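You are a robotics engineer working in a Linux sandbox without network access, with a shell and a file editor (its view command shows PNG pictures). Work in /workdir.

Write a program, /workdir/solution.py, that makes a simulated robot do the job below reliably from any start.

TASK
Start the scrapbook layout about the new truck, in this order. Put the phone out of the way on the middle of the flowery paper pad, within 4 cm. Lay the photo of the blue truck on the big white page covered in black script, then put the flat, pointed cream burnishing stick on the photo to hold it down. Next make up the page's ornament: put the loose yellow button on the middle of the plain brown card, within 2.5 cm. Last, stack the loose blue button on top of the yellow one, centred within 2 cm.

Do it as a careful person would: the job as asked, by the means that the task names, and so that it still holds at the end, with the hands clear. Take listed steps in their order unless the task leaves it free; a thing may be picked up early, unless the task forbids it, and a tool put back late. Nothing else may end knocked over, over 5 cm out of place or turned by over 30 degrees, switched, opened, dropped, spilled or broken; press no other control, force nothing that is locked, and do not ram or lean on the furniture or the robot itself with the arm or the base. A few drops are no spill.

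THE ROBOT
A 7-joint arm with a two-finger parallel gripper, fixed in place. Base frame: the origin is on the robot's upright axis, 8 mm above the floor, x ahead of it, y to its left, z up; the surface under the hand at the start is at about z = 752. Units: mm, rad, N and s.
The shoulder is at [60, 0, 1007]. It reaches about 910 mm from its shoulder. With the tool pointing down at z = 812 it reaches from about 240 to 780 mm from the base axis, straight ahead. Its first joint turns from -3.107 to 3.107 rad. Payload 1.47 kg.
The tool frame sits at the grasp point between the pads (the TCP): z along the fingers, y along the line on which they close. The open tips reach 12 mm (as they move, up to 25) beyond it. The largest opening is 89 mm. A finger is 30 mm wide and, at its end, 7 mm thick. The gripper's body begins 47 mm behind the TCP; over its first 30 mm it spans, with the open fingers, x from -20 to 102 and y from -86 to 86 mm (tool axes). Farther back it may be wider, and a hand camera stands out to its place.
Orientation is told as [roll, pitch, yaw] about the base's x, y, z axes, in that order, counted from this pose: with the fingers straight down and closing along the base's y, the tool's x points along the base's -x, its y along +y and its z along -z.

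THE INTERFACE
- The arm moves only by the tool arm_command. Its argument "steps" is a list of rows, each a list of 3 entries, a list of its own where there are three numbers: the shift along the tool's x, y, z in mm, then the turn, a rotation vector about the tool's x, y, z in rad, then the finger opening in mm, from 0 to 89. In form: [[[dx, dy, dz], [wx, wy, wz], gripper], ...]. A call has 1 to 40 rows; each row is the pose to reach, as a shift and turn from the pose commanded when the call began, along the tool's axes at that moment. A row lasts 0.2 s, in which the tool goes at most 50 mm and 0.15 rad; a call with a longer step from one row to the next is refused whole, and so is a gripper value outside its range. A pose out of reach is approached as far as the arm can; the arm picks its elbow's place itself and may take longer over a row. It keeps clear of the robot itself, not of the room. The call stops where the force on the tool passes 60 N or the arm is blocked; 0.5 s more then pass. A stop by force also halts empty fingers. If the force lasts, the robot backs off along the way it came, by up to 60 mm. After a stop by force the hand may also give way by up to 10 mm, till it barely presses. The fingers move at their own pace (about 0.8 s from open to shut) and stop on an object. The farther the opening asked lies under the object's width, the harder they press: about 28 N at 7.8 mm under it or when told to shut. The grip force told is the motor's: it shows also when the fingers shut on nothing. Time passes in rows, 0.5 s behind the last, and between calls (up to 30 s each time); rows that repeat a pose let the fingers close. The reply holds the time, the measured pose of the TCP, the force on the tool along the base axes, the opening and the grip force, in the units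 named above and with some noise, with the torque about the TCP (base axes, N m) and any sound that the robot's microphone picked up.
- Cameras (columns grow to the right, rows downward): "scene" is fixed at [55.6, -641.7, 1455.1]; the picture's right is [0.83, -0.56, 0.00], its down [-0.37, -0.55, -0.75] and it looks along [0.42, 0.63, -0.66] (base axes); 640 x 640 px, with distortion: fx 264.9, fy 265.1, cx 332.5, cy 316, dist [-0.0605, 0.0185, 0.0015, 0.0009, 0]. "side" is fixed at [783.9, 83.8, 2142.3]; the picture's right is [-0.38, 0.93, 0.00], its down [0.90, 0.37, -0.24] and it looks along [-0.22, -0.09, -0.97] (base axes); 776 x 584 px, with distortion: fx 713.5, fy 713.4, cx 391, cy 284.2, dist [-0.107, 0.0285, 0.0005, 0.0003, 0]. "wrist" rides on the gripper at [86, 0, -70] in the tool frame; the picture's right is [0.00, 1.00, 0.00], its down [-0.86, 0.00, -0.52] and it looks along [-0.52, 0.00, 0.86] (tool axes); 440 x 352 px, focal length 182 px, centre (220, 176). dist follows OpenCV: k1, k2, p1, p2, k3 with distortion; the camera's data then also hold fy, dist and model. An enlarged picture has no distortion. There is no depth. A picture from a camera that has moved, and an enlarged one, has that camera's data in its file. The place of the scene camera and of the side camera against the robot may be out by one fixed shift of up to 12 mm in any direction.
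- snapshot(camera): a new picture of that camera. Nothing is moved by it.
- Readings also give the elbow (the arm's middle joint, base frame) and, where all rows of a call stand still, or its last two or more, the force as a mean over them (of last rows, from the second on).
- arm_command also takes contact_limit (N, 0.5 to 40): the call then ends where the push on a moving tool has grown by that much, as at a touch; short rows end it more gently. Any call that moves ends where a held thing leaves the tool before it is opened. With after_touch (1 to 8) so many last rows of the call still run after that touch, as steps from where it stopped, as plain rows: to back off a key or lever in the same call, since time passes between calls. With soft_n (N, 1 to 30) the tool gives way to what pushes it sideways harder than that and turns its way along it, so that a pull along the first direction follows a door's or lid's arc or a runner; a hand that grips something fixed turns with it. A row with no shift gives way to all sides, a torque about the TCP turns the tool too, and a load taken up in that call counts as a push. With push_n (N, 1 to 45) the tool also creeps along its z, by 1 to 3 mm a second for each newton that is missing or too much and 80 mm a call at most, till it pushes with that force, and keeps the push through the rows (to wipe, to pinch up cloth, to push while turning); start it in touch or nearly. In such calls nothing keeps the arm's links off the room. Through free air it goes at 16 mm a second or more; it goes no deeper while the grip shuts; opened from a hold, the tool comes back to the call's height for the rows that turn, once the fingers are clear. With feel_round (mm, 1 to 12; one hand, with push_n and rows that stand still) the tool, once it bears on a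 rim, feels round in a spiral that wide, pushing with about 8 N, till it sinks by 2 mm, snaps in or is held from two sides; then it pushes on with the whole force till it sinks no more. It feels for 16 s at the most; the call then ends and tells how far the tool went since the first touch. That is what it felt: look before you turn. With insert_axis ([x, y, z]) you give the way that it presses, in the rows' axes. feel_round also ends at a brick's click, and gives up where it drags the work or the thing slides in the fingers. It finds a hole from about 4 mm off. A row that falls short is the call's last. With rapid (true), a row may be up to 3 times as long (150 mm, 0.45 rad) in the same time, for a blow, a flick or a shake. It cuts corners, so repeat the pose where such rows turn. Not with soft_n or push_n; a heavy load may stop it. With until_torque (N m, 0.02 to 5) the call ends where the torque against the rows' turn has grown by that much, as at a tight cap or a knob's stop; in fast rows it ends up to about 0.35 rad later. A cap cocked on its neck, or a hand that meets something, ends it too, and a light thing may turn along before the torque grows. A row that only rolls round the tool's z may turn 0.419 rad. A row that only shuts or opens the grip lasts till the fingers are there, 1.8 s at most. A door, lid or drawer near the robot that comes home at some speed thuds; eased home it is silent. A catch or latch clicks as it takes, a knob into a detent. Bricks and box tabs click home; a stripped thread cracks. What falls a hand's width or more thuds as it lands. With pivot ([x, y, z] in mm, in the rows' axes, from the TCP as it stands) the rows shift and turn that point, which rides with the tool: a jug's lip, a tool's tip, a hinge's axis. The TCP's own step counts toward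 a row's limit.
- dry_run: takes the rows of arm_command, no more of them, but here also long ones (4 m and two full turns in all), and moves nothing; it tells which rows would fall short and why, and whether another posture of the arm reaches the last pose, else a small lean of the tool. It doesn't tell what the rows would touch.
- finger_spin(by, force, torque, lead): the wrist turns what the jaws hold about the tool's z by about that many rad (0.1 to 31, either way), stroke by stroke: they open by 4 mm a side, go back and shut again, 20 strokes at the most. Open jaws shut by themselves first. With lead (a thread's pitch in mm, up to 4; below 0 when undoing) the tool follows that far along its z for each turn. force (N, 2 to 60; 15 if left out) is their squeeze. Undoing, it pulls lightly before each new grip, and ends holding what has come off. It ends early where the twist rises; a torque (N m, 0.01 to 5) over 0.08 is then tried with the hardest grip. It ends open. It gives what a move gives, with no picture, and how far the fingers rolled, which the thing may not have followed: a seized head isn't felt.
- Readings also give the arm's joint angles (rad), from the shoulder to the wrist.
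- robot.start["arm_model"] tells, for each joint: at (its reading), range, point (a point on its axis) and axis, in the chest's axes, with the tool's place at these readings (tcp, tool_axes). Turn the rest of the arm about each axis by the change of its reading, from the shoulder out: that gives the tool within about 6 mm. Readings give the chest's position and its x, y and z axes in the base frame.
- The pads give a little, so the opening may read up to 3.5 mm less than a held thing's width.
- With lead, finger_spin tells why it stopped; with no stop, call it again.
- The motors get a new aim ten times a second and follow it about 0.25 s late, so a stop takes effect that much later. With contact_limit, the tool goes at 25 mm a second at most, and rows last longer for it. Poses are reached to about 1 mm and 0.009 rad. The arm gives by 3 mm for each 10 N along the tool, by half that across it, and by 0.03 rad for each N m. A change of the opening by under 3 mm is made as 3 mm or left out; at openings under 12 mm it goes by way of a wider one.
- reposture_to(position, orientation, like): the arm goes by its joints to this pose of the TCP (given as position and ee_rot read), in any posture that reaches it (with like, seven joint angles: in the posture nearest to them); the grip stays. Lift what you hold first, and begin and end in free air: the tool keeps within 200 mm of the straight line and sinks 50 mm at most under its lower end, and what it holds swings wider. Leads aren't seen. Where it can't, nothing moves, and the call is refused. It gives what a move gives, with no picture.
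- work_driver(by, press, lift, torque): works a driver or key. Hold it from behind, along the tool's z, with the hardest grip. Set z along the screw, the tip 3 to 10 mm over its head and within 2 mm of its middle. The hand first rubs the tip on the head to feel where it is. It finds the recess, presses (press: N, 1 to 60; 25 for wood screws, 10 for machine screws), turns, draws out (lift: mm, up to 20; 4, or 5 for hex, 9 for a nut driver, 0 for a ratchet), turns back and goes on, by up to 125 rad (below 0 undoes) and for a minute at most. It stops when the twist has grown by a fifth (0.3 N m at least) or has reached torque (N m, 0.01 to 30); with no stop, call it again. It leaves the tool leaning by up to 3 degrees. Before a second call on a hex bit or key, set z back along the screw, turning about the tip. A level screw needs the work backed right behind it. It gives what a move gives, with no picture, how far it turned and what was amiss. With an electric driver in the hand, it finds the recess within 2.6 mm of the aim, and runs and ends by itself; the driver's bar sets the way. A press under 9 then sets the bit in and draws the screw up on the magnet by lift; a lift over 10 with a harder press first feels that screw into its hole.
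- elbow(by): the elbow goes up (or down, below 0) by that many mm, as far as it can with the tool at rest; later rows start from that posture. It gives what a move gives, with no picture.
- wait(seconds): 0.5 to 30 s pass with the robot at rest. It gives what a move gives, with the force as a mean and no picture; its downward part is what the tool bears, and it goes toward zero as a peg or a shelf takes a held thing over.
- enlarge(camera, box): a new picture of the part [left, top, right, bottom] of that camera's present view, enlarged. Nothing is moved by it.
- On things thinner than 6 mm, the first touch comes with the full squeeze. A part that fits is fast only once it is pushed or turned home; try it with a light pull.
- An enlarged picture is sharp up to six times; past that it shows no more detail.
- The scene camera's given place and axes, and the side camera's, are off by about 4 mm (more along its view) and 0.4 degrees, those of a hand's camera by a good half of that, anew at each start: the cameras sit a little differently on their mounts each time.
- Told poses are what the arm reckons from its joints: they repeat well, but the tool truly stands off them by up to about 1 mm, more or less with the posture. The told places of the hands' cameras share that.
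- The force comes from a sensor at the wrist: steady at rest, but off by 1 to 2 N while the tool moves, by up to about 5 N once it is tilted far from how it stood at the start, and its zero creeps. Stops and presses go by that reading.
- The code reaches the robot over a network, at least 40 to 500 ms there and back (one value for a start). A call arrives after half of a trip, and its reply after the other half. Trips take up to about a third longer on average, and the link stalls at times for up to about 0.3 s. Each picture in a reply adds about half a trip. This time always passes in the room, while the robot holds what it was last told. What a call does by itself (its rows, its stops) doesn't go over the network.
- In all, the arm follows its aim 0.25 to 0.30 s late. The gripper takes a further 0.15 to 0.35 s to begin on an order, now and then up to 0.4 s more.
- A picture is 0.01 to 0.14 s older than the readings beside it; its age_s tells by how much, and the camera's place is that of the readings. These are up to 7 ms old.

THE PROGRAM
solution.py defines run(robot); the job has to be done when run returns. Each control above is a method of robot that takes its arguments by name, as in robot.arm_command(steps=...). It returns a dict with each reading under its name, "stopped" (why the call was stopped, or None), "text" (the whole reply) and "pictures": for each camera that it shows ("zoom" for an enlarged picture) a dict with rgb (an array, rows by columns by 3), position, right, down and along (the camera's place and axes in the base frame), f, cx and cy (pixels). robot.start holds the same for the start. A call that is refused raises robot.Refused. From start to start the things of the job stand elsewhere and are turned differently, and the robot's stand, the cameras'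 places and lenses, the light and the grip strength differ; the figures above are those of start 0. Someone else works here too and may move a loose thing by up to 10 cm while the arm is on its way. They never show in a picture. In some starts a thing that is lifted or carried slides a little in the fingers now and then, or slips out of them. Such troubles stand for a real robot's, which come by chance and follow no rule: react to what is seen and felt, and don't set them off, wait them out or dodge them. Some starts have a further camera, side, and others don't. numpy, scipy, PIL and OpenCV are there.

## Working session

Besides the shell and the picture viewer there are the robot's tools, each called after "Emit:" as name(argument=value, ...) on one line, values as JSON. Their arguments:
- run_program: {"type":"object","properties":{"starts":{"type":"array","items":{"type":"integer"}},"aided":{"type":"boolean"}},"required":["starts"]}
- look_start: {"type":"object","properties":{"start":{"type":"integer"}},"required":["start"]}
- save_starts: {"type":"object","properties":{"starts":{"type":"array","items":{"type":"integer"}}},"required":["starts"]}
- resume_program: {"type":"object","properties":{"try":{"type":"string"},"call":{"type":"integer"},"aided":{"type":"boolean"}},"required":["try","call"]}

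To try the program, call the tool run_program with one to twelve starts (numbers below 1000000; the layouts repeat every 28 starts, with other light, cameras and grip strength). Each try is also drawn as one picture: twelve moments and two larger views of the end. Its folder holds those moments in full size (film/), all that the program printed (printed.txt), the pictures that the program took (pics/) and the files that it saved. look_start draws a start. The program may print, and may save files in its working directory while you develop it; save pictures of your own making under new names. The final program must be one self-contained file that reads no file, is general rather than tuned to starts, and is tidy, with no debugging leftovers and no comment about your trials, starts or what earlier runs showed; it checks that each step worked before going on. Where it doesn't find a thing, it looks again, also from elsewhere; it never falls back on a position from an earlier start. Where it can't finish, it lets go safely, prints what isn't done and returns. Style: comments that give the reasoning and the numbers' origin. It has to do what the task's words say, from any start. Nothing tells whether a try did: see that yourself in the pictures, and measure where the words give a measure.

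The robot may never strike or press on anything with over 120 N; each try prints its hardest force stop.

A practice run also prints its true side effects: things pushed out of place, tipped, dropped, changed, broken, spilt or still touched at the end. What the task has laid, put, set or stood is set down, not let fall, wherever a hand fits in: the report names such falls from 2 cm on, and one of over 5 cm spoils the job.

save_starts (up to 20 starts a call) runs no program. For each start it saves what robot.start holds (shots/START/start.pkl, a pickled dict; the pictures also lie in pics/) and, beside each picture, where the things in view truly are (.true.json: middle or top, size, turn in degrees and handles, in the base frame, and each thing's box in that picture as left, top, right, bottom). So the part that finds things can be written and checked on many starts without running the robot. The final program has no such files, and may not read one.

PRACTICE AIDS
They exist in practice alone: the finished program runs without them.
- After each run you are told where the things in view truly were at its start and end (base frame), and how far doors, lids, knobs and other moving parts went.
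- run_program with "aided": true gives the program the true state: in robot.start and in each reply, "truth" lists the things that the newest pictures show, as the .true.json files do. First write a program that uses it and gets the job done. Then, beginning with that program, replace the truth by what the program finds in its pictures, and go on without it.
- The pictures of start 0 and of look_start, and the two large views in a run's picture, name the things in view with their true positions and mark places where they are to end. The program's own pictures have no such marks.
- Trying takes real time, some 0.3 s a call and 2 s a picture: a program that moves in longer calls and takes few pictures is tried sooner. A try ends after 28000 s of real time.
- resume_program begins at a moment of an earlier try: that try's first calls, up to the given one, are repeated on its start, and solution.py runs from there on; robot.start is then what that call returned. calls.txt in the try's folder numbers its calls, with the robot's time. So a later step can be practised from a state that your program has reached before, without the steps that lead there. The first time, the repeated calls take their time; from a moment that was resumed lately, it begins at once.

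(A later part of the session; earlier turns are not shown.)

```bash
cd /workdir && cat src/b_eye.py
```

```text
def blur(image, sigma):
    return cv2.GaussianBlur(image, (0, 0), sigma)


def ramp(value, low, high):
    """0 at low, 1 at high, straight between: a soft threshold."""
    return np.clip((value - low) / (high - low), 0, 1)


def box_corners(xs, ys, zs):
    return np.array([[x, y, z] for x in xs for y in ys for z in zs], float)


def desk_colour(logs, clear):
    """The commonest nearly grey colour among the smooth, bright parts of a picture."""
    smooth = blur(logs, 2)
    light = smooth.mean(2)
    rough = blur(np.abs(light - blur(light, 4)), 3)
    tint = smooth[..., [0, 2]] - smooth[..., [1]]
    plain = clear & (rough < 0.012) & (light > np.median(light[clear]) - 0.3) & (np.abs(tint).max(2) < 0.25)
    if plain.sum() < 1000:
        return np.percentile(smooth[clear], 70, axis=0).astype(np.float32)
    votes, reds, blues = np.histogram2d(*tint[plain].T, bins=50, range=[[-0.25, 0.25]] * 2)
    i, j = np.unravel_index(blur(votes, 1.5).argmax(), votes.shape)
    return np.median(smooth[plain & (np.abs(tint - [reds[i], blues[j]]).max(2) < 0.05)], axis=0)


class View:
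    """A picture of the wrist camera. mount: the camera's shift and turn off its told place, in its own axes."""

    def __init__(self, picture, mount, hand, opening):
        self.rgb, self.f, self.centre = picture["rgb"], picture["f"], np.array([picture["cx"], picture["cy"]])
        self.told = np.array(picture["position"]), np.array([picture[k] for k in ("right", "down", "along")]).T
        self.remount(mount)
        self.clear = np.ones(self.rgb.shape[:2], np.uint8)
        for corners in hand_solids(opening):
            self.hide(corners @ hand.axes.T + hand.point)
        # Exposure and white balance change from picture to picture, so colours are told as logarithms of their
        # ratio to the desk's. A shadow then changes little but the lightness.
        logs = np.log(self.rgb.astype(np.float32) + 6)
        self.logs = logs - desk_colour(logs, self.clear > 0)

    def remount(self, mount):
        self.origin, self.axes = self.told[0] + self.told[1] @ mount[:3], self.told[1] @ turn(mount[3:6])

    def hide(self, points):
        cv2.fillConvexPoly(self.clear, cv2.convexHull(self.pixels(points).astype(np.int32)), 0)

    def pixels(self, points):
        seen = (points - self.origin) @ self.axes
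        return seen[..., :2] / np.maximum(seen[..., 2:], 5) * self.f + self.centre

    def ground(self, pixels, z):
        rays = np.c_[(pixels - self.centre) / self.f, np.ones(len(pixels))] @ self.axes.T
        return self.origin + rays * (z - self.origin[2]) / np.minimum(rays[:, 2:], -0.05)


def hand_solids(opening):
    """Boxes round the gripper's body, links and fingers, in tool axes: what hides the desk from the camera."""
    solids = [box_corners((-40, 24), (-120, 120), (-70, -46))]
    for side in (-1, 1):
        inner = opening / 2 - 1
        solids.append(box_corners((-16, 16), (side * inner, side * (inner + 14)), (-30, tip_length(opening) + 1)))
        solids.append(box_corners((-18, 16), (side * (inner - 8), side * (inner + 30)), (-55, -26)))
    return solids


class Plan:
    """A view redrawn from straight above, true to scale at height z. Places on the desk are complex numbers,
    x + iy in mm, so that turning a shape is a product."""

    def __init__(self, view, middle, z, half, step):
        self.step, self.corner, self.cues = step, middle - half * (1 + 1j), {}
        across = np.arange(0, 2 * half, step)
        self.places = self.corner + across + 1j * across[:, None]
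        pixels = view.pixels(np.dstack([self.places.real, self.places.imag, np.full(self.places.shape, z)]))
        pixels = pixels.astype(np.float32)
        self.valid = cv2.remap(view.clear, pixels, None, cv2.INTER_NEAREST).astype(np.float32)
        logs = cv2.remap(view.logs, pixels, None, cv2.INTER_LINEAR, borderMode=cv2.BORDER_REPLICATE)
        red, green, blue = np.moveaxis(logs, 2, 0)
        self.light, self.red, self.blue = (red + green + blue) / 3, red - green, blue - green

    def detail(self, image, size):
        """The mean contrast of details smaller than about size mm."""
        return blur(np.abs(image - blur(image, size / self.step)), size / self.step)

    def edges(self, power):
        """Edges as two layers, the cosine and sine of twice their normal's angle, so that it doesn't matter which
        side is the lighter and so that texture cancels out. With power 1 all that stand out of the grain count alike."""
        field, energy = 0, 0
        for layer in (self.light, 2 * self.red, 2 * self.blue):
            down, across = np.gradient(blur(layer, 0.9), self.step)
            field, energy = field + np.dstack([across ** 2 - down ** 2, 2 * across * down]), energy + across ** 2 + down ** 2
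        grain = (0.012 / self.step) ** 2
        return blur(field, 0.7) / (blur(energy, 0.7)[..., None] + grain) ** power

    def cue(self, name):
        if name not in self.cues:
            layer = 1 - CUES[name[4:]](self) if name.startswith("not ") else CUES[name](self)
            self.cues[name] = (layer * self.valid.reshape(self.valid.shape + (1,) * (layer.ndim - 2))).astype(np.float32)
        return self.cues[name]

    def sample(self, name, places):
        where = (np.atleast_2d(places) - self.corner) / self.step
        return cv2.remap(self.cue(name), where.real.astype(np.float32), where.imag.astype(np.float32), cv2.INTER_LINEAR)


# How well each spot fits a description, 0 to 1. Against the desk (light, red, blue) the things read about: the phone's
# glass (-3, -, -), sky (-0.2, -0.3, 0.2), trees (-1.3, -0.5, -0.9), card (-0.5, 0.17, -0.35), stick (0, -0.06, -0.06),
# yellow button (-0.6, 0.1, -1.5), blue button (-1, -0.6, 0.7). The ramps leave room for shade and glare.
CUES = {
    "seen": lambda p: p.valid,
    "edges": lambda p: p.edges(1),
    "crisp edges": lambda p: p.edges(0.6),
    "black": lambda p: ramp(p.light, -1.0, -2.0),
    "sky": lambda p: ramp(p.blue, 0.02, 0.12) * ramp(p.red, -0.12, -0.22),
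    "trees": lambda p: ramp(p.red, -0.12, -0.3) * ramp(p.blue, -0.2, -0.45),
    "brown": lambda p: ramp(p.red - p.blue, 0.15, 0.28) * ramp(p.blue, -0.08, -0.18) * ramp(p.red, -0.02, 0.04),
    "cream": lambda p: (ramp(p.light, -1.3, -0.7) * ramp(np.hypot(p.red + 0.06, p.blue + 0.06), 0.3, 0.15)
                        * ramp(p.detail(p.light, 1.5), 0.07, 0.03)),
    "backdrop": lambda p: 0.7 + 0.3 * ramp(np.hypot(p.red, p.blue), 0.08, 0.04),  # mostly, not always, the bare desk
    "smooth": lambda p: ramp(p.detail(p.light, 2), 0.07, 0.03),
    "yellow": lambda p: ramp(p.blue, -0.45, -0.85) * ramp(np.abs(p.red - 0.08), 0.4, 0.25),
    "blue": lambda p: ramp(p.blue, 0.15, 0.35) * ramp(p.blue - p.red, 0.35, 0.7) * ramp(p.light, -2.7, -2.2),
    "flowers": lambda p: (ramp(p.detail(p.red, 5) + p.detail(p.blue, 5), 0.025, 0.06) * ramp(p.light, -1.2, -0.7)
                          * ramp(np.abs(blur(p.red, 10 / p.step) + 0.04), 0.2, 0.12)),
    "script": lambda p: (ramp(p.detail(p.light, 5), 0.025, 0.055) * ramp(p.light, -2.0, -1.2)
                         * ramp(p.detail(p.red, 5) + p.detail(p.blue, 5), 0.11, 0.06)),
}


def patch(u0, u1, v0, v1, count=9):
    return (np.linspace(u0, u1, count) + 1j * np.linspace(v0, v1, count)[:, None]).ravel()


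def rectangle(length, width):
    return np.array([1, 1, -1, -1]) * length / 2 + np.array([-1j, 1j, 1j, -1j]) * width / 2


def circle(radius, count=24):
    return radius * np.exp(2j * np.pi * np.arange(count) / count)


def along(corners, count=120):
    """Evenly spaced places round a polygon, and the direction of its side at each."""
    sides = np.roll(corners, -1) - corners
    starts = np.r_[0, np.cumsum(np.abs(sides))]
    run = (np.arange(count) + 0.5) * starts[-1] / count
    side = np.searchsorted(starts, run) - 1
    heading = sides[side] / np.abs(sides[side])
    return corners[side] + heading * (run - starts[side]), heading


def frame(length, width, *margins):
    return np.concatenate([along(rectangle(length + 2 * m, width + 2 * m), 60)[0] for m in margins])


# A kind of thing: its size in mm (the long side is its own x), how often it repeats in a full turn (0: round),
# the score that it must reach (about midway between its own and its look-alikes'), the outline of its top, and
# zones that should each show a cue.
Kind = namedtuple("Kind", "name length width height symmetry bar outline zones")
Found = namedtuple("Found", "kind place angle z score")

PAGE = Kind("page", 305, 305, 0, 4, 0.6, None, [
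    ("script", patch(-130, 130, -130, 130, 15)), ("script", frame(305, 305, -8, -18)), ("not script", frame(305, 305, 12, 20))])
PHONE = Kind("phone", 164, 81, 11, 2, 0.35, rectangle(155, 71.5), [  # the outline is that of the glass
    ("black", patch(45, 64, -30, 30)), ("black", patch(-64, -45, -30, 30)), ("not black", patch(-28, 28, -30, 30)),
    ("not black", frame(164, 81, 6, 12))])
PAD = Kind("paper pad", 153, 153, 7, 4, 0.3, rectangle(153, 153), [
    ("flowers", frame(153, 153, -10, -20, -30)), ("not flowers", frame(153, 153, 18, 24))])
PHOTO = Kind("photo", 152, 102, 0, 1, 0.35, rectangle(152, 102), [
    ("sky", patch(-72, 72, 24, 47)), ("trees", np.r_[patch(24, 70, 0, 13), patch(-70, -34, 0, 13)])])
STICK = Kind("stick", 146, 22, 6, 1, 0.48, np.array([73, 50 + 11j, -68 + 11j, -73 + 6j, -73 - 6j, -68 - 11j, 50 - 11j]), [
    ("cream", patch(-64, 48, -4, 4)), ("backdrop", np.r_[patch(-60, 70, 17, 21), patch(-60, 70, -21, -17)])])
CARD = Kind("card", 102, 76, 0, 2, 0.55, rectangle(102, 76), [
    ("brown", frame(102, 76, -5, -12, -20)), ("smooth", frame(102, 76, -10, -18)), ("not brown", frame(102, 76, 6, 12))])
YELLOW, BLUE = (Kind(f"{colour} button", 22, 22, 4, 0, 0.6, circle(10.8), [
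    (colour, np.r_[circle(5), circle(8)]), (f"not {colour}", np.r_[circle(15), circle(19)])]) for colour in ("yellow", "blue"))


def rough_fits(plan, kind, count):
    """The best few places and angles, by sliding the kind's zones and outline over the plan at each angle."""
    shrink = max(1, round(kind.width / 20 / plan.step))
    step = shrink * plan.step
    size = len(plan.valid) // shrink
    layers = {name: cv2.resize(plan.cue(name)[:size * shrink, :size * shrink], (size, size), interpolation=cv2.INTER_AREA)
              for name in ["edges"] + [name for name, _ in kind.zones]}
    reach = int((np.hypot(kind.length, kind.width) / 2 + 30) / step)

    def mean(layer, places, weights=1.0):
        kernel = np.zeros((2 * reach + 1,) * 2, np.float32)
        np.add.at(kernel, (np.rint(places.imag / step).astype(int) + reach, np.rint(places.real / step).astype(int) + reach), weights)
        return cv2.filter2D(layer, -1, kernel / len(places), borderType=cv2.BORDER_CONSTANT)

    angles = np.arange(0, 2 * np.pi / kind.symmetry, 7 * step / kind.length) if kind.symmetry else [0.0]
    best, best_angle = np.zeros((size, size)), np.zeros((size, size))
    for angle in angles:
        spin = np.exp(1j * angle)
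        score = np.prod([mean(layers[name], zone * spin) for name, zone in kind.zones], axis=0)
        if kind.outline is not None:
            places, sides = along(kind.outline * spin)
            edge = sum(mean(layers["edges"][..., k], places, -part(sides ** 2)) for k, part in enumerate((np.real, np.imag)))
            score *= np.maximum(edge, 0) + 0.05
        best_angle[score > best] = angle
        best = np.maximum(best, score)
    fits = []
    for _ in range(count):
        row, column = np.unravel_index(best.argmax(), best.shape)
        fits.append((plan.corner + (column + 1j * row) * step + (step - plan.step) * (0.5 + 0.5j), best_angle[row, column]))
        cv2.circle(best, (int(column), int(row)), int(kind.length / 2 / step), 0, -1)
    return fits, step


def fit_score(plan, kind, places, angles, edges="edges"):
    """How well the kind fits at each place and angle: the product of its zones' and its outline's means over what is
    in sight. Sight of less than two thirds of any of them counts against it."""
    spins = np.exp(1j * angles)[:, None]

    def mean(values, spots):
        return values.mean(1) / np.maximum(plan.sample("seen", spots).mean(1), 0.67)

    score = 1
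    for name, zone in kind.zones:
        spots = places[:, None] + zone * spins
        score = score * mean(plan.sample(name, spots), spots)
    if kind.outline is not None:
        outline, sides = along(kind.outline)
        spots = places[:, None] + outline * spins
        field = plan.sample(edges, spots)
        support = -((field[..., 0] - 1j * field[..., 1]) * (sides * spins) ** 2).real
        score = score * np.maximum(mean(support, spots), 0)
        if kind.length > 3 * kind.width:  # any two parallel edges would fit a long thing, but for its ends
            point = outline.real > 0.37 * kind.length
            for end in (point & (outline.imag > 0), point & (outline.imag < 0), outline.real < -0.47 * kind.length):
                score = score * (0.6 + 0.4 * ramp(mean(support[:, end], spots[:, end]), 0.2, 0.7))
    return score


def refine(plan, kind, place, angle, step):
    """Searches a shrinking grid of shifts and turns round a rough fit."""
    grid = np.stack(np.meshgrid(*[np.arange(-2, 3)] * 3), -1).reshape(-1, 3)
    for level in range(6):
        size = step / 1.7 ** level
        places = place + size * np.exp(1j * angle) * (grid[:, 0] * np.sqrt(kind.length / kind.width) + 1j * grid[:, 1])
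        angles = angle + size * grid[:, 2] * 2 / kind.length * bool(kind.symmetry)
        best = fit_score(plan, kind, places, angles, "edges" if level < 2 else "crisp edges").argmax()
        place, angle = places[best], angles[best]
    return place, angle, float(fit_score(plan, kind, np.array([place]), np.array([angle]))[0])


def detect(view, kind, z, middle, half, step):
    """The best fits of a kind whose top is at height z, within half mm of the middle."""
    plan = Plan(view, middle, z, half, step)
    fits, coarse = rough_fits(plan, kind, 3)
    flips = (0, np.pi) if kind.symmetry == 1 else (0,)
    found = [max((refine(plan, kind, place, angle + flip, coarse) for flip in flips), key=lambda fit: fit[2]) for place, angle in fits]
    return sorted((Found(kind, place, angle, z, score) for place, angle, score in found), key=lambda f: -f.score)
```

```bash
cd /workdir && cat src/c_look.py
```

```text
class GiveUp(Exception):
    pass


def clutter(view, found, z):
    """A function that tells how much lies at places round a found thing: sharp edges, and colours that are neither
    the desk's nor a shadow's."""
    plan = Plan(view, found.place, z, found.kind.length / 2 + 130, 1.0)
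    steep = ramp(np.hypot(*np.gradient(blur(plan.light, 1))), 0.025, 0.07)
    odd = np.maximum(ramp(plan.light, -1.2, -1.8), ramp(np.hypot(plan.red, plan.blue), 0.2, 0.35))
    own = (plan.places - found.place) * np.exp(-1j * found.angle)
    beside = (np.abs(own.real) > found.kind.length / 2 + 3) | (np.abs(own.imag) > found.kind.width / 2 + 3)
    if not found.kind.symmetry:
        beside = np.abs(own) > found.kind.width / 2 + 4
    plan.cues["clutter"] = blur((np.maximum(steep, odd) * beside * plan.valid).astype(np.float32), 2.5)
    return lambda places: float(plan.sample("clutter", places).mean())


def matched_pixels(first, second, middle, z):
    """Pixels of two views that show the same bit of script, by correlating 25 mm squares of their plans."""
    plans = [Plan(view, middle, z, 170, 0.8) for view in (first, second)]
    ink = [(blur(plan.light, 0.8) - blur(plan.light, 6)) * plan.valid for plan in plans]
    half, search, pairs = 15, 25, []
    grid = range(half + search, len(ink[0]) - half - search, 24)
    for row, column in itertools.product(grid, grid):
        square = np.s_[row - half:row + half + 1, column - half:column + half + 1]
        if not (plans[0].valid[square].all() and plans[1].valid[square].all()) or ink[0][square].std() < 0.05:
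            continue
        around = ink[1][row - half - search:row + half + search + 1, column - half - search:column + half + search + 1]
        likeness = cv2.matchTemplate(around, ink[0][square], cv2.TM_CCOEFF_NORMED)
        _, best, _, (u, v) = cv2.minMaxLoc(likeness)
        if best > 0.7 and 0 < min(u, v) and max(u, v) < 2 * search:
            du, dv = ((a - c) / (2 * (a - 2 * b + c)) for a, b, c in (likeness[v, u - 1:u + 2], likeness[v - 1:v + 2, u]))
            place = plans[0].places[row, column]
            shift = 0.8 * complex(u - search + du, v - search + dv)
            pairs.append([first.pixels(spot(place, z)), second.pixels(spot(place + shift, z))])
    return np.array(pairs).reshape(-1, 2, 2)


class Eye:
    """Finds things with the wrist camera, the only one that every start has and that can be brought close."""

    def __init__(self, robot, arm):
        self.robot, self.arm = robot, arm
        self.mount = np.zeros(6)
        self.desk = 760.0  # good to about 1 cm, till calibrate has measured it
        self.first_hand = arm.pose
        self.first_view = View(robot.start["pictures"]["wrist"], self.mount, arm.pose, OPEN)
        self.lens = arm.pose.axes.T @ (self.first_view.origin - arm.pose.point)
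        self.survey_views, self.surveys, self.known, self.latest = [], 0, {}, None

    def picture(self, place=None, radius=None):
        """A new view: the whole picture, or enlarged to about the radius round a place."""
        hand = self.arm.pose
        height, width = self.first_view.rgb.shape[:2]
        share = 1
        if place is not None:
            points = np.array([spot(place + rim, self.desk) for rim in circle(radius, 8)])
            pixels = self.first_view.pixels((points - hand.point) @ hand.axes @ self.first_hand.axes.T + self.first_hand.point)
            low, high = (np.clip(end, 0, [width, height]) for end in (pixels.min(0), pixels.max(0)))
            share = max(0.25, *((high - low) / [width, height]))
        if share < 0.9:
            size = share * np.array([width, height])
            corner = np.clip((low + high - size) / 2, 0, [width, height] - size)
            box = np.r_[corner, corner + size].astype(int).tolist()
            picture = self.robot.enlarge(camera="wrist", box=box)["pictures"]["zoom"]
        else:
            picture = self.robot.snapshot(camera="wrist")["pictures"]["wrist"]
        self.latest = View(picture, self.mount, hand, self.arm.width)
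        return self.latest

    def travel(self, pose, opening=None):
        """Moves the empty hand. Far moves begin 130 mm over the desk, above all but the tallest things."""
        here = self.arm.pose
        if here.point[2] < self.desk + 120 and abs(place_of(pose.point - here.point)) > 40:
            self.arm.move(here.backed((self.desk + 130 - here.point[2]) / -here.axes[2, 2]))
        if self.arm.move(pose, opening):
            raise GiveUp("the arm met something on its way")

    def survey(self):
        """Pictures of the whole desk from 400 mm up: three of the far part with the camera looking straight down,
        three of the near part. Each further survey stands between the bearings of the one before, or beyond them."""
        shift = (0, 0.35, -0.35)[self.surveys % 3]
        bearings = shift + np.array([-0.45, 0.25, 0.95])
        stands = [(b, 500, 310, 0.54) for b in bearings] + [(b, 380, 330, 0.0) for b in bearings[::-1]]
        self.survey_views = []
        for bearing, radius, height, lean in stands:
            pose = Pose(at(self.arm.shoulder + radius * unit(bearing), self.desk + height), bearing, lean * unit(bearing))
            if self.survey_views:
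                self.travel(pose)
            else:
                self.travel(self.arm.pose._replace(point=at(self.arm.pose.point, self.desk + 200)).backed(120), OPEN)
                self.arm.unwind(pose)
            self.survey_views.append(self.picture())
        self.surveys += 1

    def leads(self, kind):
        """The best fits in the last survey that lie where the arm could work, best first."""
        fits = []
        for view in self.survey_views:
            z = self.desk + kind.height
            middle = place_of(view.ground(view.centre[None] * [1, 0.85], z)[0])
            fits += detect(view, kind, z, middle, 420, 2.0)
        leads = []
        for fit in sorted(fits, key=lambda fit: -fit.score):
            apart = all(abs(fit.place - lead.place) > 40 for lead in leads)
            if apart and fit.score > kind.bar / 2 and 150 < self.arm.polar(spot(fit.place, 0))[0] < 950:
                leads.append(fit)
        return leads[:3]

    def calibrate(self):
        """The camera sits a few mm off its told place, as much as the open jaws clear the phone by. Four views of the
        script, turned against one another, agree only with the right mount and the right height of the desk."""
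        for _ in range(3):
            self.survey()
            leads = self.leads(PAGE)
            if leads and leads[0].score > 0.8 * PAGE.bar:
                break
        else:
            raise GiveUp("the page with the script wasn't found")
        page, views = leads[0].place, []
        bearing = self.arm.polar(spot(page, 0))[1]
        for swing, lean in ((-1.5, 0), (0, 0), (1.5, 0), (1.5, 0.5)):
            heading = bearing + swing
            self.travel(Pose(spot(page, self.desk + 160) - 160 * lean * unit(heading), heading, lean * unit(heading)))
            views.append(self.picture(page, 120))
        matches = [(a, b, matched_pixels(a, b, page, self.desk)) for a, b in itertools.combinations(views, 2)]
        if sum(len(pairs) for _, _, pairs in matches) < 60:
            raise GiveUp("the script couldn't be made out")

        def misfit(unknown, scale):
            for view in views:
                view.remount(unknown)
            gaps = np.concatenate([(a.ground(pairs[:, 0], unknown[6]) - b.ground(pairs[:, 1], unknown[6]))[:, :2].ravel()
                                   for a, b, pairs in matches])
            # Wide gaps, such as those on the phone, count little; the mount is held near its told place.
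            return np.r_[0.3 * np.sign(gaps) * np.sqrt(np.log1p((gaps / scale) ** 2)), unknown[:3] / 2, unknown[3:6] / 0.003]

        unknown = np.r_[self.mount, self.desk]
        for scale in (2.0, 0.5):
            unknown = least_squares(misfit, unknown, args=(scale,), x_scale=[1, 1, 1, 0.002, 0.002, 0.002, 1]).x
        self.mount, self.desk = unknown[:6], unknown[6]
        for view in self.survey_views:
            view.remount(self.mount)

    def stand_over(self, place, distance, aslant):
        """Brings the camera over a place, as straight above as the arm can, or to one side, out of any glare. The
        camera looks 0.54 rad back toward the fingers; tilt and lean add up to 0.2 to keep the place clear of them."""
        bearing = self.arm.polar(spot(place, 0))[1]
        swings = (0.9, -0.9, 1.6, -1.6, 0) if aslant else (0, 0.9, -0.9)
        tilts = (0.3, 0.4, -0.3, 0.5) if aslant else (0, 0.1, -0.1, 0.2, -0.2, 0.3, -0.3, 0.4, 0.5)
        for swing, tilt in itertools.product(swings, tilts):
            outward = unit(bearing + swing)
            pose = Pose(spot(place, self.desk) + distance * (UP + np.tan(tilt) * outward), bearing + swing, (0.2 - tilt) * outward)
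            pose = pose.shifted(-pose.axes @ self.lens)
            if self.arm.reaches(pose):
                self.travel(pose, OPEN)
                return True
        return False

    def spy(self, kind, place, reach, rests):
        """The best fit in the latest view within reach of a place, on any of the heights over the desk that the
        thing may rest on."""
        half, step = kind.length / 2 + reach + 30, 2.0 if kind is PAGE else 1.0
        fits = [fit for rest in rests for fit in detect(self.latest, kind, self.desk + rest + kind.height, place, half, step)]
        return max((fit for fit in fits if abs(fit.place - place) < reach + 10), key=lambda fit: fit.score,
                   default=Found(kind, place, 0, 0, 0))

    def inspect(self, kind, place, rests):
        """Looks closely for a thing within 110 mm of a place, since someone may have moved it by 100. It counts as
        found once two sightings agree, which those of a look-alike at another height don't."""
        for aslant in (False, True, False):
            if not self.stand_over(place, 420 if kind is PAGE else 260, aslant):
                return None
            self.picture(place, kind.length / 2 + 115)
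            fit = self.spy(kind, place, 110, rests)
            if fit.score >= kind.bar and abs(fit.place - place) < 8 + kind.width / 10:
                return fit
            if fit.score >= 0.7 * kind.bar:
                place = fit.place
            elif aslant:
                return None
        return None

    def beneath(self, found, target):
        """The target as the latest view shows it round a thing that lies on it. What is hidden stays where it was."""
        rim = found.place + rectangle(found.kind.length + 6, found.kind.width + 6) * np.exp(1j * found.angle)
        self.latest.hide(np.array([spot(place, z) for place in rim for z in (found.z, self.desk)]))
        fit = self.spy(target.kind, target.place, 110, (target.z - target.kind.height - self.desk,))
        return fit if fit.score >= target.kind.bar else target

    def locate(self, kind, rests=(0,)):
        """Looks where the thing last was, then at the leads of the last survey, then surveys anew from elsewhere."""
        def places():
            if kind.name in self.known:
                yield self.known[kind.name]
            for fresh in (False, True, True):
                if fresh:
                    self.survey()
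                yield from (lead.place for lead in self.leads(kind))

        for place in places():
            found = self.inspect(kind, place, rests)
            if found:
                self.known[kind.name] = found.place
                return found
        raise GiveUp(f"the {kind.name} wasn't found")
```

```bash
cd /workdir && cat src/d_job.py; cat src/z_dev.py; cat lg.py; cat mk.sh; cat ed.py; cat zs.py
```

```text
HOVER = 55  # mm back along the tool: from here the camera still sees what the fingers are about to take
CARRY = 32  # mm under a carried thing: twice the ink pads' height, and no long fall if it slips
RAISED = 11  # mm: how high the photo lies where it rests on the eraser
PINCH_LEAN = 0.87  # rad: the farthest that the hand can lean before its lower knuckle meets the desk
PINCH_OPENING = 18  # mm: the fingers are longest here

Grip = namedtuple("Grip", "pose opening cost")
# within: how far off the target's middle the thing may end, the task's measure less a margin for the camera's error.
# shorts: how far short of that middle it may be set down where the arm reaches no farther.
Step = namedtuple("Step", "words kind target within shorts")
STEPS = [
    Step("put the phone on the paper pad", PHONE, PAD, 33, (0, 10, 20)),
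    Step("lay the photo on the page", PHOTO, PAGE, 70, (0,)),  # it then lies on the page all round
    Step("put the stick on the photo", STICK, PHOTO, 25, (0,)),
    Step("put the yellow button on the card", YELLOW, CARD, 12, (0,)),  # half the measure: the blue one comes on top
    Step("stack the blue button on the yellow one", BLUE, YELLOW, 7, (0,)),  # farther out it would tip off
]


def grips(found, mess):
    """Ways to take a flat thing across its width, with the fingertips level with its underside. The hand leans where
    reach demands it, but a lean lifts part of the fingertips, so it is limited by the thing's height."""
    kind = found.kind
    opening = min(OPEN, kind.width + 16)
    if kind.symmetry:
        headings, rolls = (found.angle, found.angle + np.pi), (0, 0.03, -0.03, 0.06, -0.06, 0.1, -0.1)
        # The phone's side keys begin 22 mm from its middle, and a finger spans 15 mm to either side.
        offsets = (0,) if kind is PHONE else (0, 12, -12, 24, -24)
    else:
        headings, rolls, offsets = np.arange(24) * np.pi / 12, (0,), (0, 4, -4, 8, -8)
    finger = patch(-16, 16, kind.width / 2 + 4, opening / 2 + 13)
    options = []
    for heading, offset in itertools.product(headings, offsets):
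        middle = found.place + offset * np.exp(1j * heading)
        crowding = mess(middle + np.r_[finger, -finger] * np.exp(1j * heading))
        for lean, roll in itertools.product((0, 0.05, 0.1, 0.15, 0.22, 0.3, 0.38, -0.05, -0.1, -0.2, -0.3), rolls):
            # A long thing is always met by the fingers' low corner; a round one only where its middle lies.
            gap = abs(roll) * (kind.width + 7) + (0 if kind.symmetry else 15 * abs(lean) - offset * lean)
            if gap > 0.55 * kind.height:
                continue
            pose = Pose(spot(middle, 0), heading, lean * unit(heading) + roll * unit(heading + np.pi / 2))
            pose = pose.backed(tip_length(kind.width) - kind.height / 2).standing(found.z - kind.height, kind.width)
            cost = 3 * crowding + 2 * gap / kind.height + abs(lean) + 1.5 * abs(offset) / kind.length
            options.append(Grip(pose, opening, cost))
    return options


def setting_down(hand, found, angle, goal):
    """The pose at which the thing that the hand holds, turned by the angle, has its underside's middle at the goal."""
    return hand.turned(angle, found.place).shifted(goal - spot(found.place, found.z - found.kind.height))


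class Pinch(namedtuple("Pinch", "edge inward side depth")):
    """A hold on the photo's faces at a place on its edge, depth mm from its middle line. The hand leans inward, one
    finger under the other, with the camera to one side."""

    def pose(self, inside, z, opening):
        """The hand with the lower finger's inner tip so far inside the edge, at height z."""
        pose = Pose(spot(self.edge + inside * self.inward, z), np.angle(self.inward * self.side), PINCH_LEAN * spot(self.inward, 0))
        apart = pose.axes[:, 1] * np.sign(pose.axes[2, 1])
        return pose.backed(tip_length(opening)).shifted(apart * opening / 2)


class Job:
    def __init__(self, robot):
        self.arm = Arm(robot)
        self.eye = Eye(robot, self.arm)
        self.misses = []  # hand poses at which a grip came up empty

    def awkwardness(self, pose):
        """A small cost for turning the wrist far, and a large one for repeating a grip that failed."""
        swing = abs(wrap(pose.heading - self.arm.polar(pose.point)[1]))
        again = sum(np.linalg.norm(pose.point - miss.point) < 12 and abs(np.sin(pose.heading - miss.heading)) < 0.4
                    for miss in self.misses)
        return 0.06 * swing + 0.5 * again

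    def workable(self, pose):
        return self.arm.reaches(pose) and self.arm.reaches(pose.backed(HOVER))

    def holds(self, kind):
        """The pads give by up to 3.5 mm. Shut on nothing the jaws read 0, on the photo 1.7 mm."""
        return 0.7 < self.arm.width < 4 if kind is PHOTO else kind.width - 5 < self.arm.width < kind.width + 3

    def retreat(self, opening):
        self.arm.jaws(opening)
        self.arm.move(self.arm.pose.backed(HOVER), stride=20)

    def let_go(self):
        """Sets down whatever is still in the jaws where it is, opens them and backs off."""
        arm = self.arm
        if arm.opening == 0 and arm.width > 0.7:
            arm.move(arm.pose.standing(self.eye.desk - 3, arm.width), stride=2, contact_limit=3)
        self.retreat(min(OPEN, arm.width + 16) if arm.opening == 0 else arm.opening)

    def convey(self, kind, pose, stride):
        """Moves with a thing held. If it is lost or the way is barred, lets go and returns False."""
        if not self.arm.move(pose, stride=stride) and self.holds(kind):
            return True
        self.eye.known[kind.name] = place_of(self.arm.pose.backed(-25 - 50 * (kind is PHOTO)).point)
        self.let_go()
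        return False

    def choose_grip(self, step, found, target):
        """The best grip with which the arm reaches both ends of the way, the turn to give the thing, and its goal."""
        eye, bearing = self.eye, self.arm.polar(spot(target.place, 0))[1]
        options = [(grip.cost + self.awkwardness(grip.pose) + short / 120, grip, short)
                   for grip in grips(found, clutter(eye.latest, found, eye.desk + 6)) for short in step.shorts]
        for _, grip, short in sorted(options, key=lambda option: option[0]):
            if not self.workable(grip.pose):
                continue
            if found.kind is STICK:
                # Near the photo's diagonal it lies wholly on the photo and leaves some of the trees to be seen.
                swings = wrap(target.angle - bearing + np.array([0.4, -0.4, np.pi + 0.4, np.pi - 0.4]))
            else:
                swings = (0, 0.6, -0.6, 1.5, -1.5, 2.6, -2.6)
            goal = spot(target.place - short * np.exp(1j * bearing), target.z)
            for swing in sorted(swings, key=abs):
                angle = bearing + swing - grip.pose.heading
                if self.workable(setting_down(grip.pose, found, angle, goal)):
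                    return grip, angle, goal
        raise GiveUp(f"the {found.kind.name} or the {target.kind.name} is out of reach")

    def take(self, found, grip):
        """Grips a thing. Returns it as it was last seen, or None if it had been moved or was missed."""
        arm, eye, kind = self.arm, self.eye, found.kind
        eye.travel(grip.pose.backed(HOVER + 60), grip.opening)
        eye.travel(grip.pose.backed(HOVER))
        floor = found.z - kind.height
        eye.picture(found.place, kind.length / 2 + 40)
        now = eye.spy(kind, found.place, 15, (floor - eye.desk,))
        if now.score < 0.6 * kind.bar or abs(now.place - found.place) > 8:
            return None
        twist = wrap(2 * (now.angle - found.angle)) / 2 if kind.symmetry else 0
        pose = grip.pose.turned(twist / 2, found.place).shifted(spot(now.place - found.place, 0))
        arm.move(pose.backed(HOVER - 20), stride=10)
        arm.touch(pose.backed((floor - pose.lowest(grip.opening)) / -pose.axes[2, 2]))
        # The fingers lengthen as they close. Shut, they are to clear what they have touched by 0.6 mm.
        floor = arm.pose.lowest(grip.opening)
        arm.move(arm.pose.standing(floor + 0.6, kind.width), stride=3)
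        arm.jaws(0)
        if self.holds(kind):
            return now._replace(z=floor + kind.height)
        self.misses.append(pose)
        self.retreat(grip.opening)
        return None

    def carry(self, step, found, target):
        """Takes a thing and sets it down on the target's middle. Returns the target as it was last seen."""
        arm, eye, kind = self.arm, self.eye, found.kind
        grip, angle, goal = self.choose_grip(step, found, target)
        found = self.take(found, grip)
        if not found:
            return target
        hand = arm.pose
        there = setting_down(hand, found, angle, goal)
        if not self.convey(kind, hand.backed(CARRY), 12):
            return target
        if not kind.symmetry:
            # A button hides little, so one picture from 35 mm short shows both how it sits in the jaws and the target.
            if not self.convey(kind, there.backed(CARRY).shifted(-35 * unit(there.heading)), 30):
                return target
            held = (spot(found.place, found.z) - hand.point) @ hand.axes @ arm.pose.axes.T + arm.pose.point
            eye.picture(target.place, 130)
            seen = eye.spy(kind, place_of(held), 6, (held[2] - kind.height - eye.desk,))
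            found = seen if seen.score > 0.4 * kind.bar else found._replace(place=place_of(held), z=held[2])
            target = eye.beneath(found, target)
            there = setting_down(arm.pose, found, 0, spot(target.place, target.z))
        if self.convey(kind, there.backed(CARRY), 30):
            arm.touch(there)
            eye.known[kind.name] = place_of(there.backed(-20).point)
            self.retreat(grip.opening)
        return target

    def choose_pinch(self, photo, page):
        """Where on its edge to take the photo, clear of what lies beside it and best facing the page, and where that
        place on the edge is to go."""
        eye, options = self.eye, []
        mess = clutter(eye.latest, photo, eye.desk + 3)
        for outward, depth, room in ((1j, 51, 45), (-1j, 51, 45), (1, 76, 20), (-1, 76, 20)):
            inward = -outward * np.exp(1j * photo.angle)
            for offset, side in itertools.product(np.linspace(-room, room, 7), (1j, -1j)):
                pinch = Pinch(photo.place + (1j * offset - depth) * inward, inward, side, depth)
                cost = 4 * mess(pinch.edge + patch(-32, -4, -18, 18) * inward) + abs(offset) / 150
                cost += 0.3 * abs(np.angle((page.place - photo.place) / inward)) + self.awkwardness(pinch.pose(0, eye.desk, 0))
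                options.append((cost, pinch))
        for (_, pinch), angle in itertools.product(sorted(options, key=lambda option: option[0]), (0, 0.3, -0.3, 0.6, -0.6)):
            spin = np.exp(1j * angle)
            goal = pinch._replace(edge=page.place + (pinch.edge - photo.place) * spin, inward=pinch.inward * spin)
            if all(self.workable(end.pose(0, eye.desk + 6, PINCH_OPENING)) for end in (pinch, goal)):
                return pinch, goal
        raise GiveUp("the photo is out of reach")

    def lay_photo(self, photo, page):
        """The photo's edges stand free over the eraser, so a finger fits under one."""
        arm, eye, wide = self.arm, self.eye, PINCH_OPENING
        pinch, goal = self.choose_pinch(photo, page)
        eye.travel(pinch.pose(-12, eye.desk + 150, wide), wide)
        arm.move(pinch.pose(-12, eye.desk + 45, wide), stride=25)
        eye.picture(photo.place, 110)
        now = eye.spy(PHOTO, photo.place, 15, (RAISED,))
        if now.score < PHOTO.bar or abs(now.place - photo.place) > 6:
            return
        arm.move(pinch.pose(-12, eye.desk + 13, wide), stride=5, contact_limit=3)
        arm.move(pinch.pose(-12, eye.desk, wide), stride=1.3, contact_limit=2)
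        low = arm.pose.point[2] - pinch.pose(0, 0, wide).point[2] + 0.7
        # The finger's sloping face meets the edge 6 mm in; 10 mm makes sure of it and leaves the photo on the eraser.
        for inside, z in ((-12, low), (10, low), (10, low + 8)):
            arm.move(pinch.pose(inside, z, wide), stride=4)
        arm.jaws(0)
        if not self.holds(PHOTO):
            self.misses.append(pinch.pose(0, eye.desk, 0))
            self.retreat(wide)
            return
        # It hangs in line with the fingers. Its far edge is to clear the eraser, and, once on the page, to stay
        # where it touches while the hand comes down and back.
        droop, span = 2 * pinch.depth * np.cos(PINCH_LEAN), 2 * pinch.depth * (1 - np.sin(PINCH_LEAN))
        for pose, stride in ((pinch.pose(10, low + droop + 15, 0), 12), (goal.pose(6 + span, low + droop + 15, 0), 25),
                             (goal.pose(6, low + 10, 0), 6)):
            if not self.convey(PHOTO, pose, stride):
                return
        eye.known[PHOTO.name] = page.place
        arm.jaws(14)
        arm.move(arm.pose.shifted(spot(-20 * goal.inward, 2)), stride=4)
        self.retreat(14)

    def rests(self, step, laid):
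        """The heights over the desk at which to look for a step's thing."""
        return (0, RAISED) if step.kind is PHOTO else (step.target.height,) if laid else (0,)

    def do(self, step):
        eye = self.eye
        target = eye.locate(step.target, (0, RAISED) if step.target is PHOTO else (0,))
        for attempt in range(7):
            near = abs(eye.known.get(step.kind.name, 0) - target.place) < target.kind.width / 2
            found = eye.locate(step.kind, self.rests(step, near))
            if abs(found.place - target.place) < step.within + 60:
                view = eye.latest.clear.copy()
                target = eye.beneath(found, target)
                eye.latest.clear = view
            if attempt and abs(found.place - target.place) < step.within:
                return
            if step.kind is PHOTO:
                self.lay_photo(found, target)
            else:
                target = self.carry(step, found, target)
        raise GiveUp("six attempts failed")


def run(robot):
    job, left = Job(robot), list(STEPS)
    try:
        job.eye.calibrate()
        while left:
            job.do(left[0])
            left.pop(0)
    except (GiveUp, robot.Refused) as trouble:
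        job.let_go()
        print(f"Stopped, as {trouble}. Not done: {'; '.join(step.words for step in left)}.")


# ---- development logging (not part of the final file)
import time as _time
_run = run
def _fmt(v):
    if isinstance(v, Found): return f"<{v.kind.name} {v.place.real:.1f},{v.place.imag:.1f} a{np.degrees(v.angle):.0f} z{v.z:.1f} s{v.score:.2f}>"
    if isinstance(v, Kind): return v.name
    if isinstance(v, Step): return "step " + v.kind.name
    if isinstance(v, Pose): return f"P({v.point[0]:.0f},{v.point[1]:.0f},{v.point[2]:.1f} h{v.heading:.2f} l{v.lean[0]:.2f},{v.lean[1]:.2f})"
    if isinstance(v, Grip): return f"G({_fmt(v.pose)} c{v.cost:.2f})"
    if isinstance(v, (complex, np.complexfloating)): return f"{v.real:.0f},{v.imag:.0f}"
    if isinstance(v, (float, np.floating)): return f"{v:.1f}"
    if isinstance(v, (list, tuple)): return "[" + " ".join(map(_fmt, v)) + "]"
    if isinstance(v, (View, Plan)): return ""
    return str(v)[:60]
_LOG = open("log.txt", "w")
_N = [0]
def _say(*a): print(f"#{_N[0]}", *a, file=_LOG, flush=True)
def _wrap(cls, name, extra=None):
    f = getattr(cls, name, None)
    if f is None: return
    def g(self, *a, **k):
        r = f(self, *a, **k)
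        _say(name, *map(_fmt, a), "->", _fmt(r), extra(self) if extra else "")
        return r
    setattr(cls, name, g)
for _n in ("spy", "leads"): _wrap(Eye, _n)
_wrap(Eye, "calibrate", lambda e: f"{np.round(e.mount[:3],1)} {np.round(e.mount[3:]*1e3,1)} desk {e.desk:.1f}")
_wrap(Eye, "survey")
_wrap(Arm, "touch", lambda a: f"at {_fmt(a.pose)} low {a.pose.lowest(a.width):.1f} w {a.width}")
_wrap(Arm, "jaws")
for _n in ("take", "carry", "do", "draw", "lay_photo", "let_go", "choose_pinch", "choose_grip"): _wrap(Job, _n)
_move = Arm.move
def _mv(self, goal, *a, **k):
    r = _move(self, goal, *a, **k); e = np.linalg.norm(self.pose.point - goal.point)
    if (r and "changed by" not in r) or (not r and e > 2.5): _say("MOVE", _fmt(goal), r, f"err {e:.1f}", self.reply["joint angles"], self.width)
    return r
Arm.move = _mv
class _Spy:
    def __init__(s, r): s._r = r; s._t = {}
    def __getattr__(s, n):
        v = getattr(s._r, n)
        if n in ("start", "Refused"): return v
        def f(*a, **k):
            o = v(*a, **k); _N[0] += 1
            for t in o.get("truth", []) or []:
                if t["name"] in ("phone", "paper pad", "truck photo", "paper burnisher", "kraft card", "button", "script scrapbook page", "eraser"):
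                    L = s._t.setdefault(t["name"], [])
                    if not any(np.abs(np.array(t["centre"]) - c).max() < 1.5 for c in L):
                        L.append(np.array(t["centre"])); _say("   truth", t["name"], t["centre"], t.get("yaw", ""), t.get("tilt", ""))
            return o
        return f
def run(robot):
    t0 = _time.process_time()
    try: _run(_Spy(robot))
    finally: _say("cpu", round(_time.process_time() - t0))
# short digest of the newest run: only what is unusual
import glob,re,sys,json,os
run=sys.argv[1] if len(sys.argv)>1 and sys.argv[1]!='-' else sorted(glob.glob('runs/*'))[-1].split('/')[1][:3]
for d in sorted(glob.glob(f'runs/{run}_*'),key=lambda x:int(x.split('start')[1].split('_')[0])):
    if not os.path.exists(d+'/log.txt'): print(d,'no log'); continue
    L=open(d+'/log.txt').read().split('\n'); out=[]
    n=lambda k:sum(k in l for l in L)
    sc={}
    for l in L:
        m=re.search(r' spy (.*?) -?\d+,-?\d+ (\d+) .* s(\d\.\d+)>',l)
        if m: sc.setdefault(m[1].split()[0][:5].replace('paper','pad'),[]).append(m[3][1:]+{'15':'h','6':'g'}.get(m[2],''))
        if 'MOVE' in l or 'let_go' in l or ('take' in l and l.rstrip().endswith('None')) or ' draw' in l: out.append('     '+l[:170])
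    print(d[5:],'surveys',n(' survey '),'carries',n(' carry '),'lays',n(' lay_photo '),'done',n(' do step'),L[-2],'|',' '.join(k+':'+','.join(v) for k,v in sc.items()))
    for o in out: print(o)
#!/bin/sh
cat src/a_arm.py src/b_eye.py src/c_look.py src/d_job.py > solution.py
[ "$1" = final ] || cat src/z_dev.py >> solution.py
[ -n "$2" ] && cat "$2" >> solution.py
python -m py_compile solution.py
def edit(f,*pairs):
    s=open(f).read()
    for a,b in zip(pairs[::2],pairs[1::2]):
        assert s.count(a)==1,(s.count(a),a)
        s=s.replace(a,b)
    open(f,'w').write(s)
def between(f,a,b,new):
    s=open(f).read(); i=s.index(a); j=s.index(b,i) if b else len(s)
    open(f,'w').write(s[:i]+new+s[j:])
from lib0 import *
import sys
r=sorted(glob.glob('runs/*'))[-1] if len(sys.argv)<2 or sys.argv[1]=='-' else glob.glob('runs/'+sys.argv[1]+'*')[0]
pat=sys.argv[2] if len(sys.argv)>2 else 'zoom'
n=int(sys.argv[3]) if len(sys.argv)>3 else 3
w=int(sys.argv[4]) if len(sys.argv)>4 else 550
f=sorted(glob.glob(r+f'/pics/*{pat}*.png'))
if len(sys.argv)>5: f=f[slice(*[int(x) if x else None for x in sys.argv[5].split(':')])]
ims=[]
for x in f:
    im=cv2.resize(cv2.imread(x),(w,int(w*.8)),interpolation=cv2.INTER_AREA)[...,::-1].copy()
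    cv2.putText(im,os.path.basename(x)[:3],(3,15),0,.5,(255,255,0),1);ims.append(im)
save('v/a.png',grid(ims,n));print(r,len(f))
```

```bash
cd /workdir && ls runs; ls runs/012_start23 runs/012_start23/pics | head -80; grep -n "" runs/012_start23/log.txt | sed -n '1,200p' | cut -c1-190 | tail -62
```

```text
003_start0
004_start0
005_start0
006_start0
008_start8
009_start8
010_start0
010_start1
010_start14
010_start16
010_start19
010_start21
010_start23
010_start25
010_start26
010_start3
010_start4
010_start7
011_start0
012_start14
012_start19
012_start23
012_start26
012_start7
012_start8
runs/012_start23:
calls.txt
film
film.png
log.txt
pics
printed.txt
solution.py

runs/012_start23/pics:
000_scene.json
000_scene.png
000_side.json
000_side.png
000_wrist.json
000_wrist.png
003_wrist.json
003_wrist.png
006_wrist.json
006_wrist.png
008_wrist.json
008_wrist.png
010_wrist.json
010_wrist.png
013_wrist.json
013_wrist.png
015_wrist.json
015_wrist.png
018_zoom.json
018_zoom.png
020_zoom.json
020_zoom.png
023_zoom.json
023_zoom.png
025_zoom.json
025_zoom.png
028_zoom.json
028_zoom.png
031_zoom.json
031_zoom.png
034_zoom.json
034_zoom.png
052_zoom.json
052_zoom.png
055_zoom.json
055_zoom.png
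057_zoom.json
057_zoom.png
061_zoom.json
061_zoom.png
082_zoom.json
082_zoom.png
084_zoom.json
084_zoom.png
087_zoom.json
087_zoom.png
090_zoom.json
090_zoom.png
107_zoom.json
107_zoom.png
110_zoom.json
110_zoom.png
112_zoom.json
112_zoom.png
115_zoom.json
115_zoom.png
125_zoom.json
125_zoom.png
134_zoom.json
134_zoom.png
136_zoom.json
136_zoom.png
138_zoom.json
138_zoom.png
141_zoom.json
141_zoom.png
143_zoom.json
143_zoom.png
145_zoom.json
145_zoom.png
123:#150 carry step yellow button <yellow button 448.0,213.7 a0 z758.9 s0.96> <card 296.9,283.8 a4 z754.9 s0.95> -> <card 296.9,282.8 a0 z754.9 s0.94> 
124:#151    truth button [302.0, 274.0, 861.0] 123.0 2
125:#152    truth button [277.0, 205.0, 918.0] 123.0 12
126:#153 spy yellow button 296,280 110 [0] -> <yellow button 395.2,335.3 a0 z758.9 s0.03> 
127:#154    truth button [334.0, 271.0, 942.0] 175.0 5
128:#155 spy yellow button 296,280 110 [0] -> <yellow button 296.2,280.0 a0 z0.0 s0.00> 
129:#155 leads yellow button -> [<yellow button 448.2,212.5 a0 z758.9 s0.82>] 
130:#156    truth button [402.0, 149.0, 917.0] 102.0 13
131:#157 spy yellow button 448,213 110 [0] -> <yellow button 448.2,212.5 a0 z0.0 s0.00> 
132:#158    truth button [479.0, 191.0, 942.0] 155.0 6
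133:#159 spy yellow button 448,213 110 [0] -> <yellow button 549.3,273.5 a0 z758.9 s0.01> 
134:#160    truth button [481.0, 204.0, 1062.0] 155.0 6
135:#161    truth button [388.0, -387.0, 1054.0] 29.0 32
136:#163    truth button [561.0, -84.0, 1055.0] 68.0 32
137:#165    truth button [496.0, 257.0, 1057.0] 109.0 32
138:#165 MOVE P(473,282,1064.9 h0.60 l0.45,0.30) None err 2.7 [0.035, -0.356, 0.515, 2.271, 0.311, 0.656, -0.229] 88.9
139:#167    truth button [393.0, 186.0, 1071.0] 108.0 4
140:#169    truth button [433.0, -43.0, 757.0] -47.0 179
141:#172 survey -> None 
142:#172 leads yellow button -> [<yellow button 432.3,-42.5 a0 z758.9 s0.69> <yellow button 360.6,-523.4 a0 z758.9 s0.37>] 
143:#174 spy yellow button 432,-43 110 [0] -> <yellow button 431.8,-42.5 a0 z758.9 s0.97> 
144:#174 choose_grip step yellow button <yellow button 431.8,-42.5 a0 z758.9 s0.97> <card 296.9,282.8 a0 z754.9 s0.94> -> [G(P(432,-43,780.1 h6.02 l0.00,0.00) c1.25) -5.1 [296.87929033 282.8
145:#177 spy yellow button 432,-43 15 [0.0] -> <yellow button 432.6,-43.3 a0 z758.9 s0.95> 
146:#180 touch P(433,-43,779.2 h6.02 l0.00,0.00) -> None at P(432,-42,779.6 h-0.26 l-0.00,0.00) low 755.2 w 38.0
147:#182 jaws 0 -> 22.1 
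148:#182 take <yellow button 431.8,-42.5 a0 z758.9 s0.97> G(P(432,-43,780.1 h6.02 l0.00,0.00) c1.25) -> <yellow button 432.6,-43.3 a0 z759.2 s0.95> 
149:#183    truth button [433.0, -43.0, 788.0] -47.0 180
150:#184    truth button [275.0, 257.0, 787.0] 17.0 180
151:#185 spy yellow button 275,256 6 [31.2] -> <yellow button 276.6,258.8 a0 z790.1 s0.27> 
152:#185 spy card 297,283 110 [0.0] -> <card 298.1,277.9 a-0 z754.9 s0.95> 
153:#186    truth button [297.0, 276.0, 789.0] 17.0 180
154:#187    truth button [296.0, 275.0, 761.0] 18.0 180
155:#188    truth button [296.0, 276.0, 756.0] 18.0 180
156:#188 touch P(296,276,780.5 h0.87 l-0.00,-0.00) -> None at P(296,276,780.6 h0.88 l-0.00,-0.00) low 755.4 w 22.1
157:#189    truth button [302.0, 271.0, 757.0] 18.0 179
158:#189 jaws 38 -> 38.0 
159:#190 carry step yellow button <yellow button 431.8,-42.5 a0 z758.9 s0.97> <card 296.9,282.8 a0 z754.9 s0.94> -> <card 298.1,277.9 a-0 z754.9 s0.95> 
160:#193 spy yellow button 296,276 110 [0] -> <yellow button 301.4,270.2 a0 z758.9 s0.97> 
161:#193 spy card 298,278 110 [0.0] -> <card 298.1,277.0 a0 z754.9 s0.96> 
162:#193 do step yellow button -> None 
163:#195 spy yellow button 301,270 110 [0] -> <yellow button 301.2,270.5 a0 z758.9 s0.97> 
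164:#195 leads blue button -> [<blue button 532.2,124.2 a0 z758.9 s0.77>] 
165:#197 spy blue button 532,124 110 [0] -> <blue button 532.1,125.0 a0 z758.9 s0.97> 
166:#197 choose_grip step blue button <blue button 532.1,125.0 a0 z758.9 s0.97> <yellow button 301.2,270.5 a0 z758.9 s0.97> -> [G(P(532,125,780.1 h0.26 l0.00,0.00) c0.00) 0.6 [301.1668255  2
167:#200 spy blue button 532,125 15 [0.0] -> <blue button 533.8,125.2 a0 z758.9 s0.96> 
168:#203 touch P(534,125,779.2 h0.26 l0.00,0.00) -> None at P(534,126,778.4 h0.26 l0.00,-0.00) low 754.1 w 38.0
169:#205 jaws 0 -> 21.6 
170:#205 take <blue button 532.1,125.0 a0 z758.9 s0.97> G(P(532,125,780.1 h0.26 l0.00,0.00) c0.00) -> <blue button 533.8,125.2 a0 z758.1 s0.96> 
171:#206    truth button [533.0, 125.0, 789.0] -39.0 0
172:#207    truth button [277.0, 243.0, 793.0] -6.0 0
173:#208 spy blue button 278,244 6 [35.9] -> <blue button 277.2,244.7 a0 z794.8 s0.28> 
174:#208 spy yellow button 301,270 110 [0.0] -> <yellow button 302.2,270.9 a0 z758.9 s0.98> 
175:#209    truth button [303.0, 269.0, 793.0] -6.0 0
176:#210    truth button [302.0, 269.0, 768.0] -6.0 0
177:#211    truth button [303.0, 269.0, 760.0] -6.0 0
178:#211 touch P(303,270,784.3 h0.84 l-0.00,0.00) -> None at P(303,270,782.7 h0.84 l-0.00,0.00) low 757.5 w 21.6
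179:#212 jaws 38 -> 37.7 
180:#213 carry step blue button <blue button 532.1,125.0 a0 z758.9 s0.97> <yellow button 301.2,270.5 a0 z758.9 s0.97> -> <yellow button 302.2,270.9 a0 z758.9 s0.98> 
181:#216 spy blue button 303,270 110 [4] -> <blue button 302.0,268.4 a0 z762.9 s0.97> 
182:#216 spy yellow button 302,271 110 [0.0] -> <yellow button 394.7,333.4 a0 z758.9 s0.01> 
183:#216 do step blue button -> None 
184:#216 cpu 31
```

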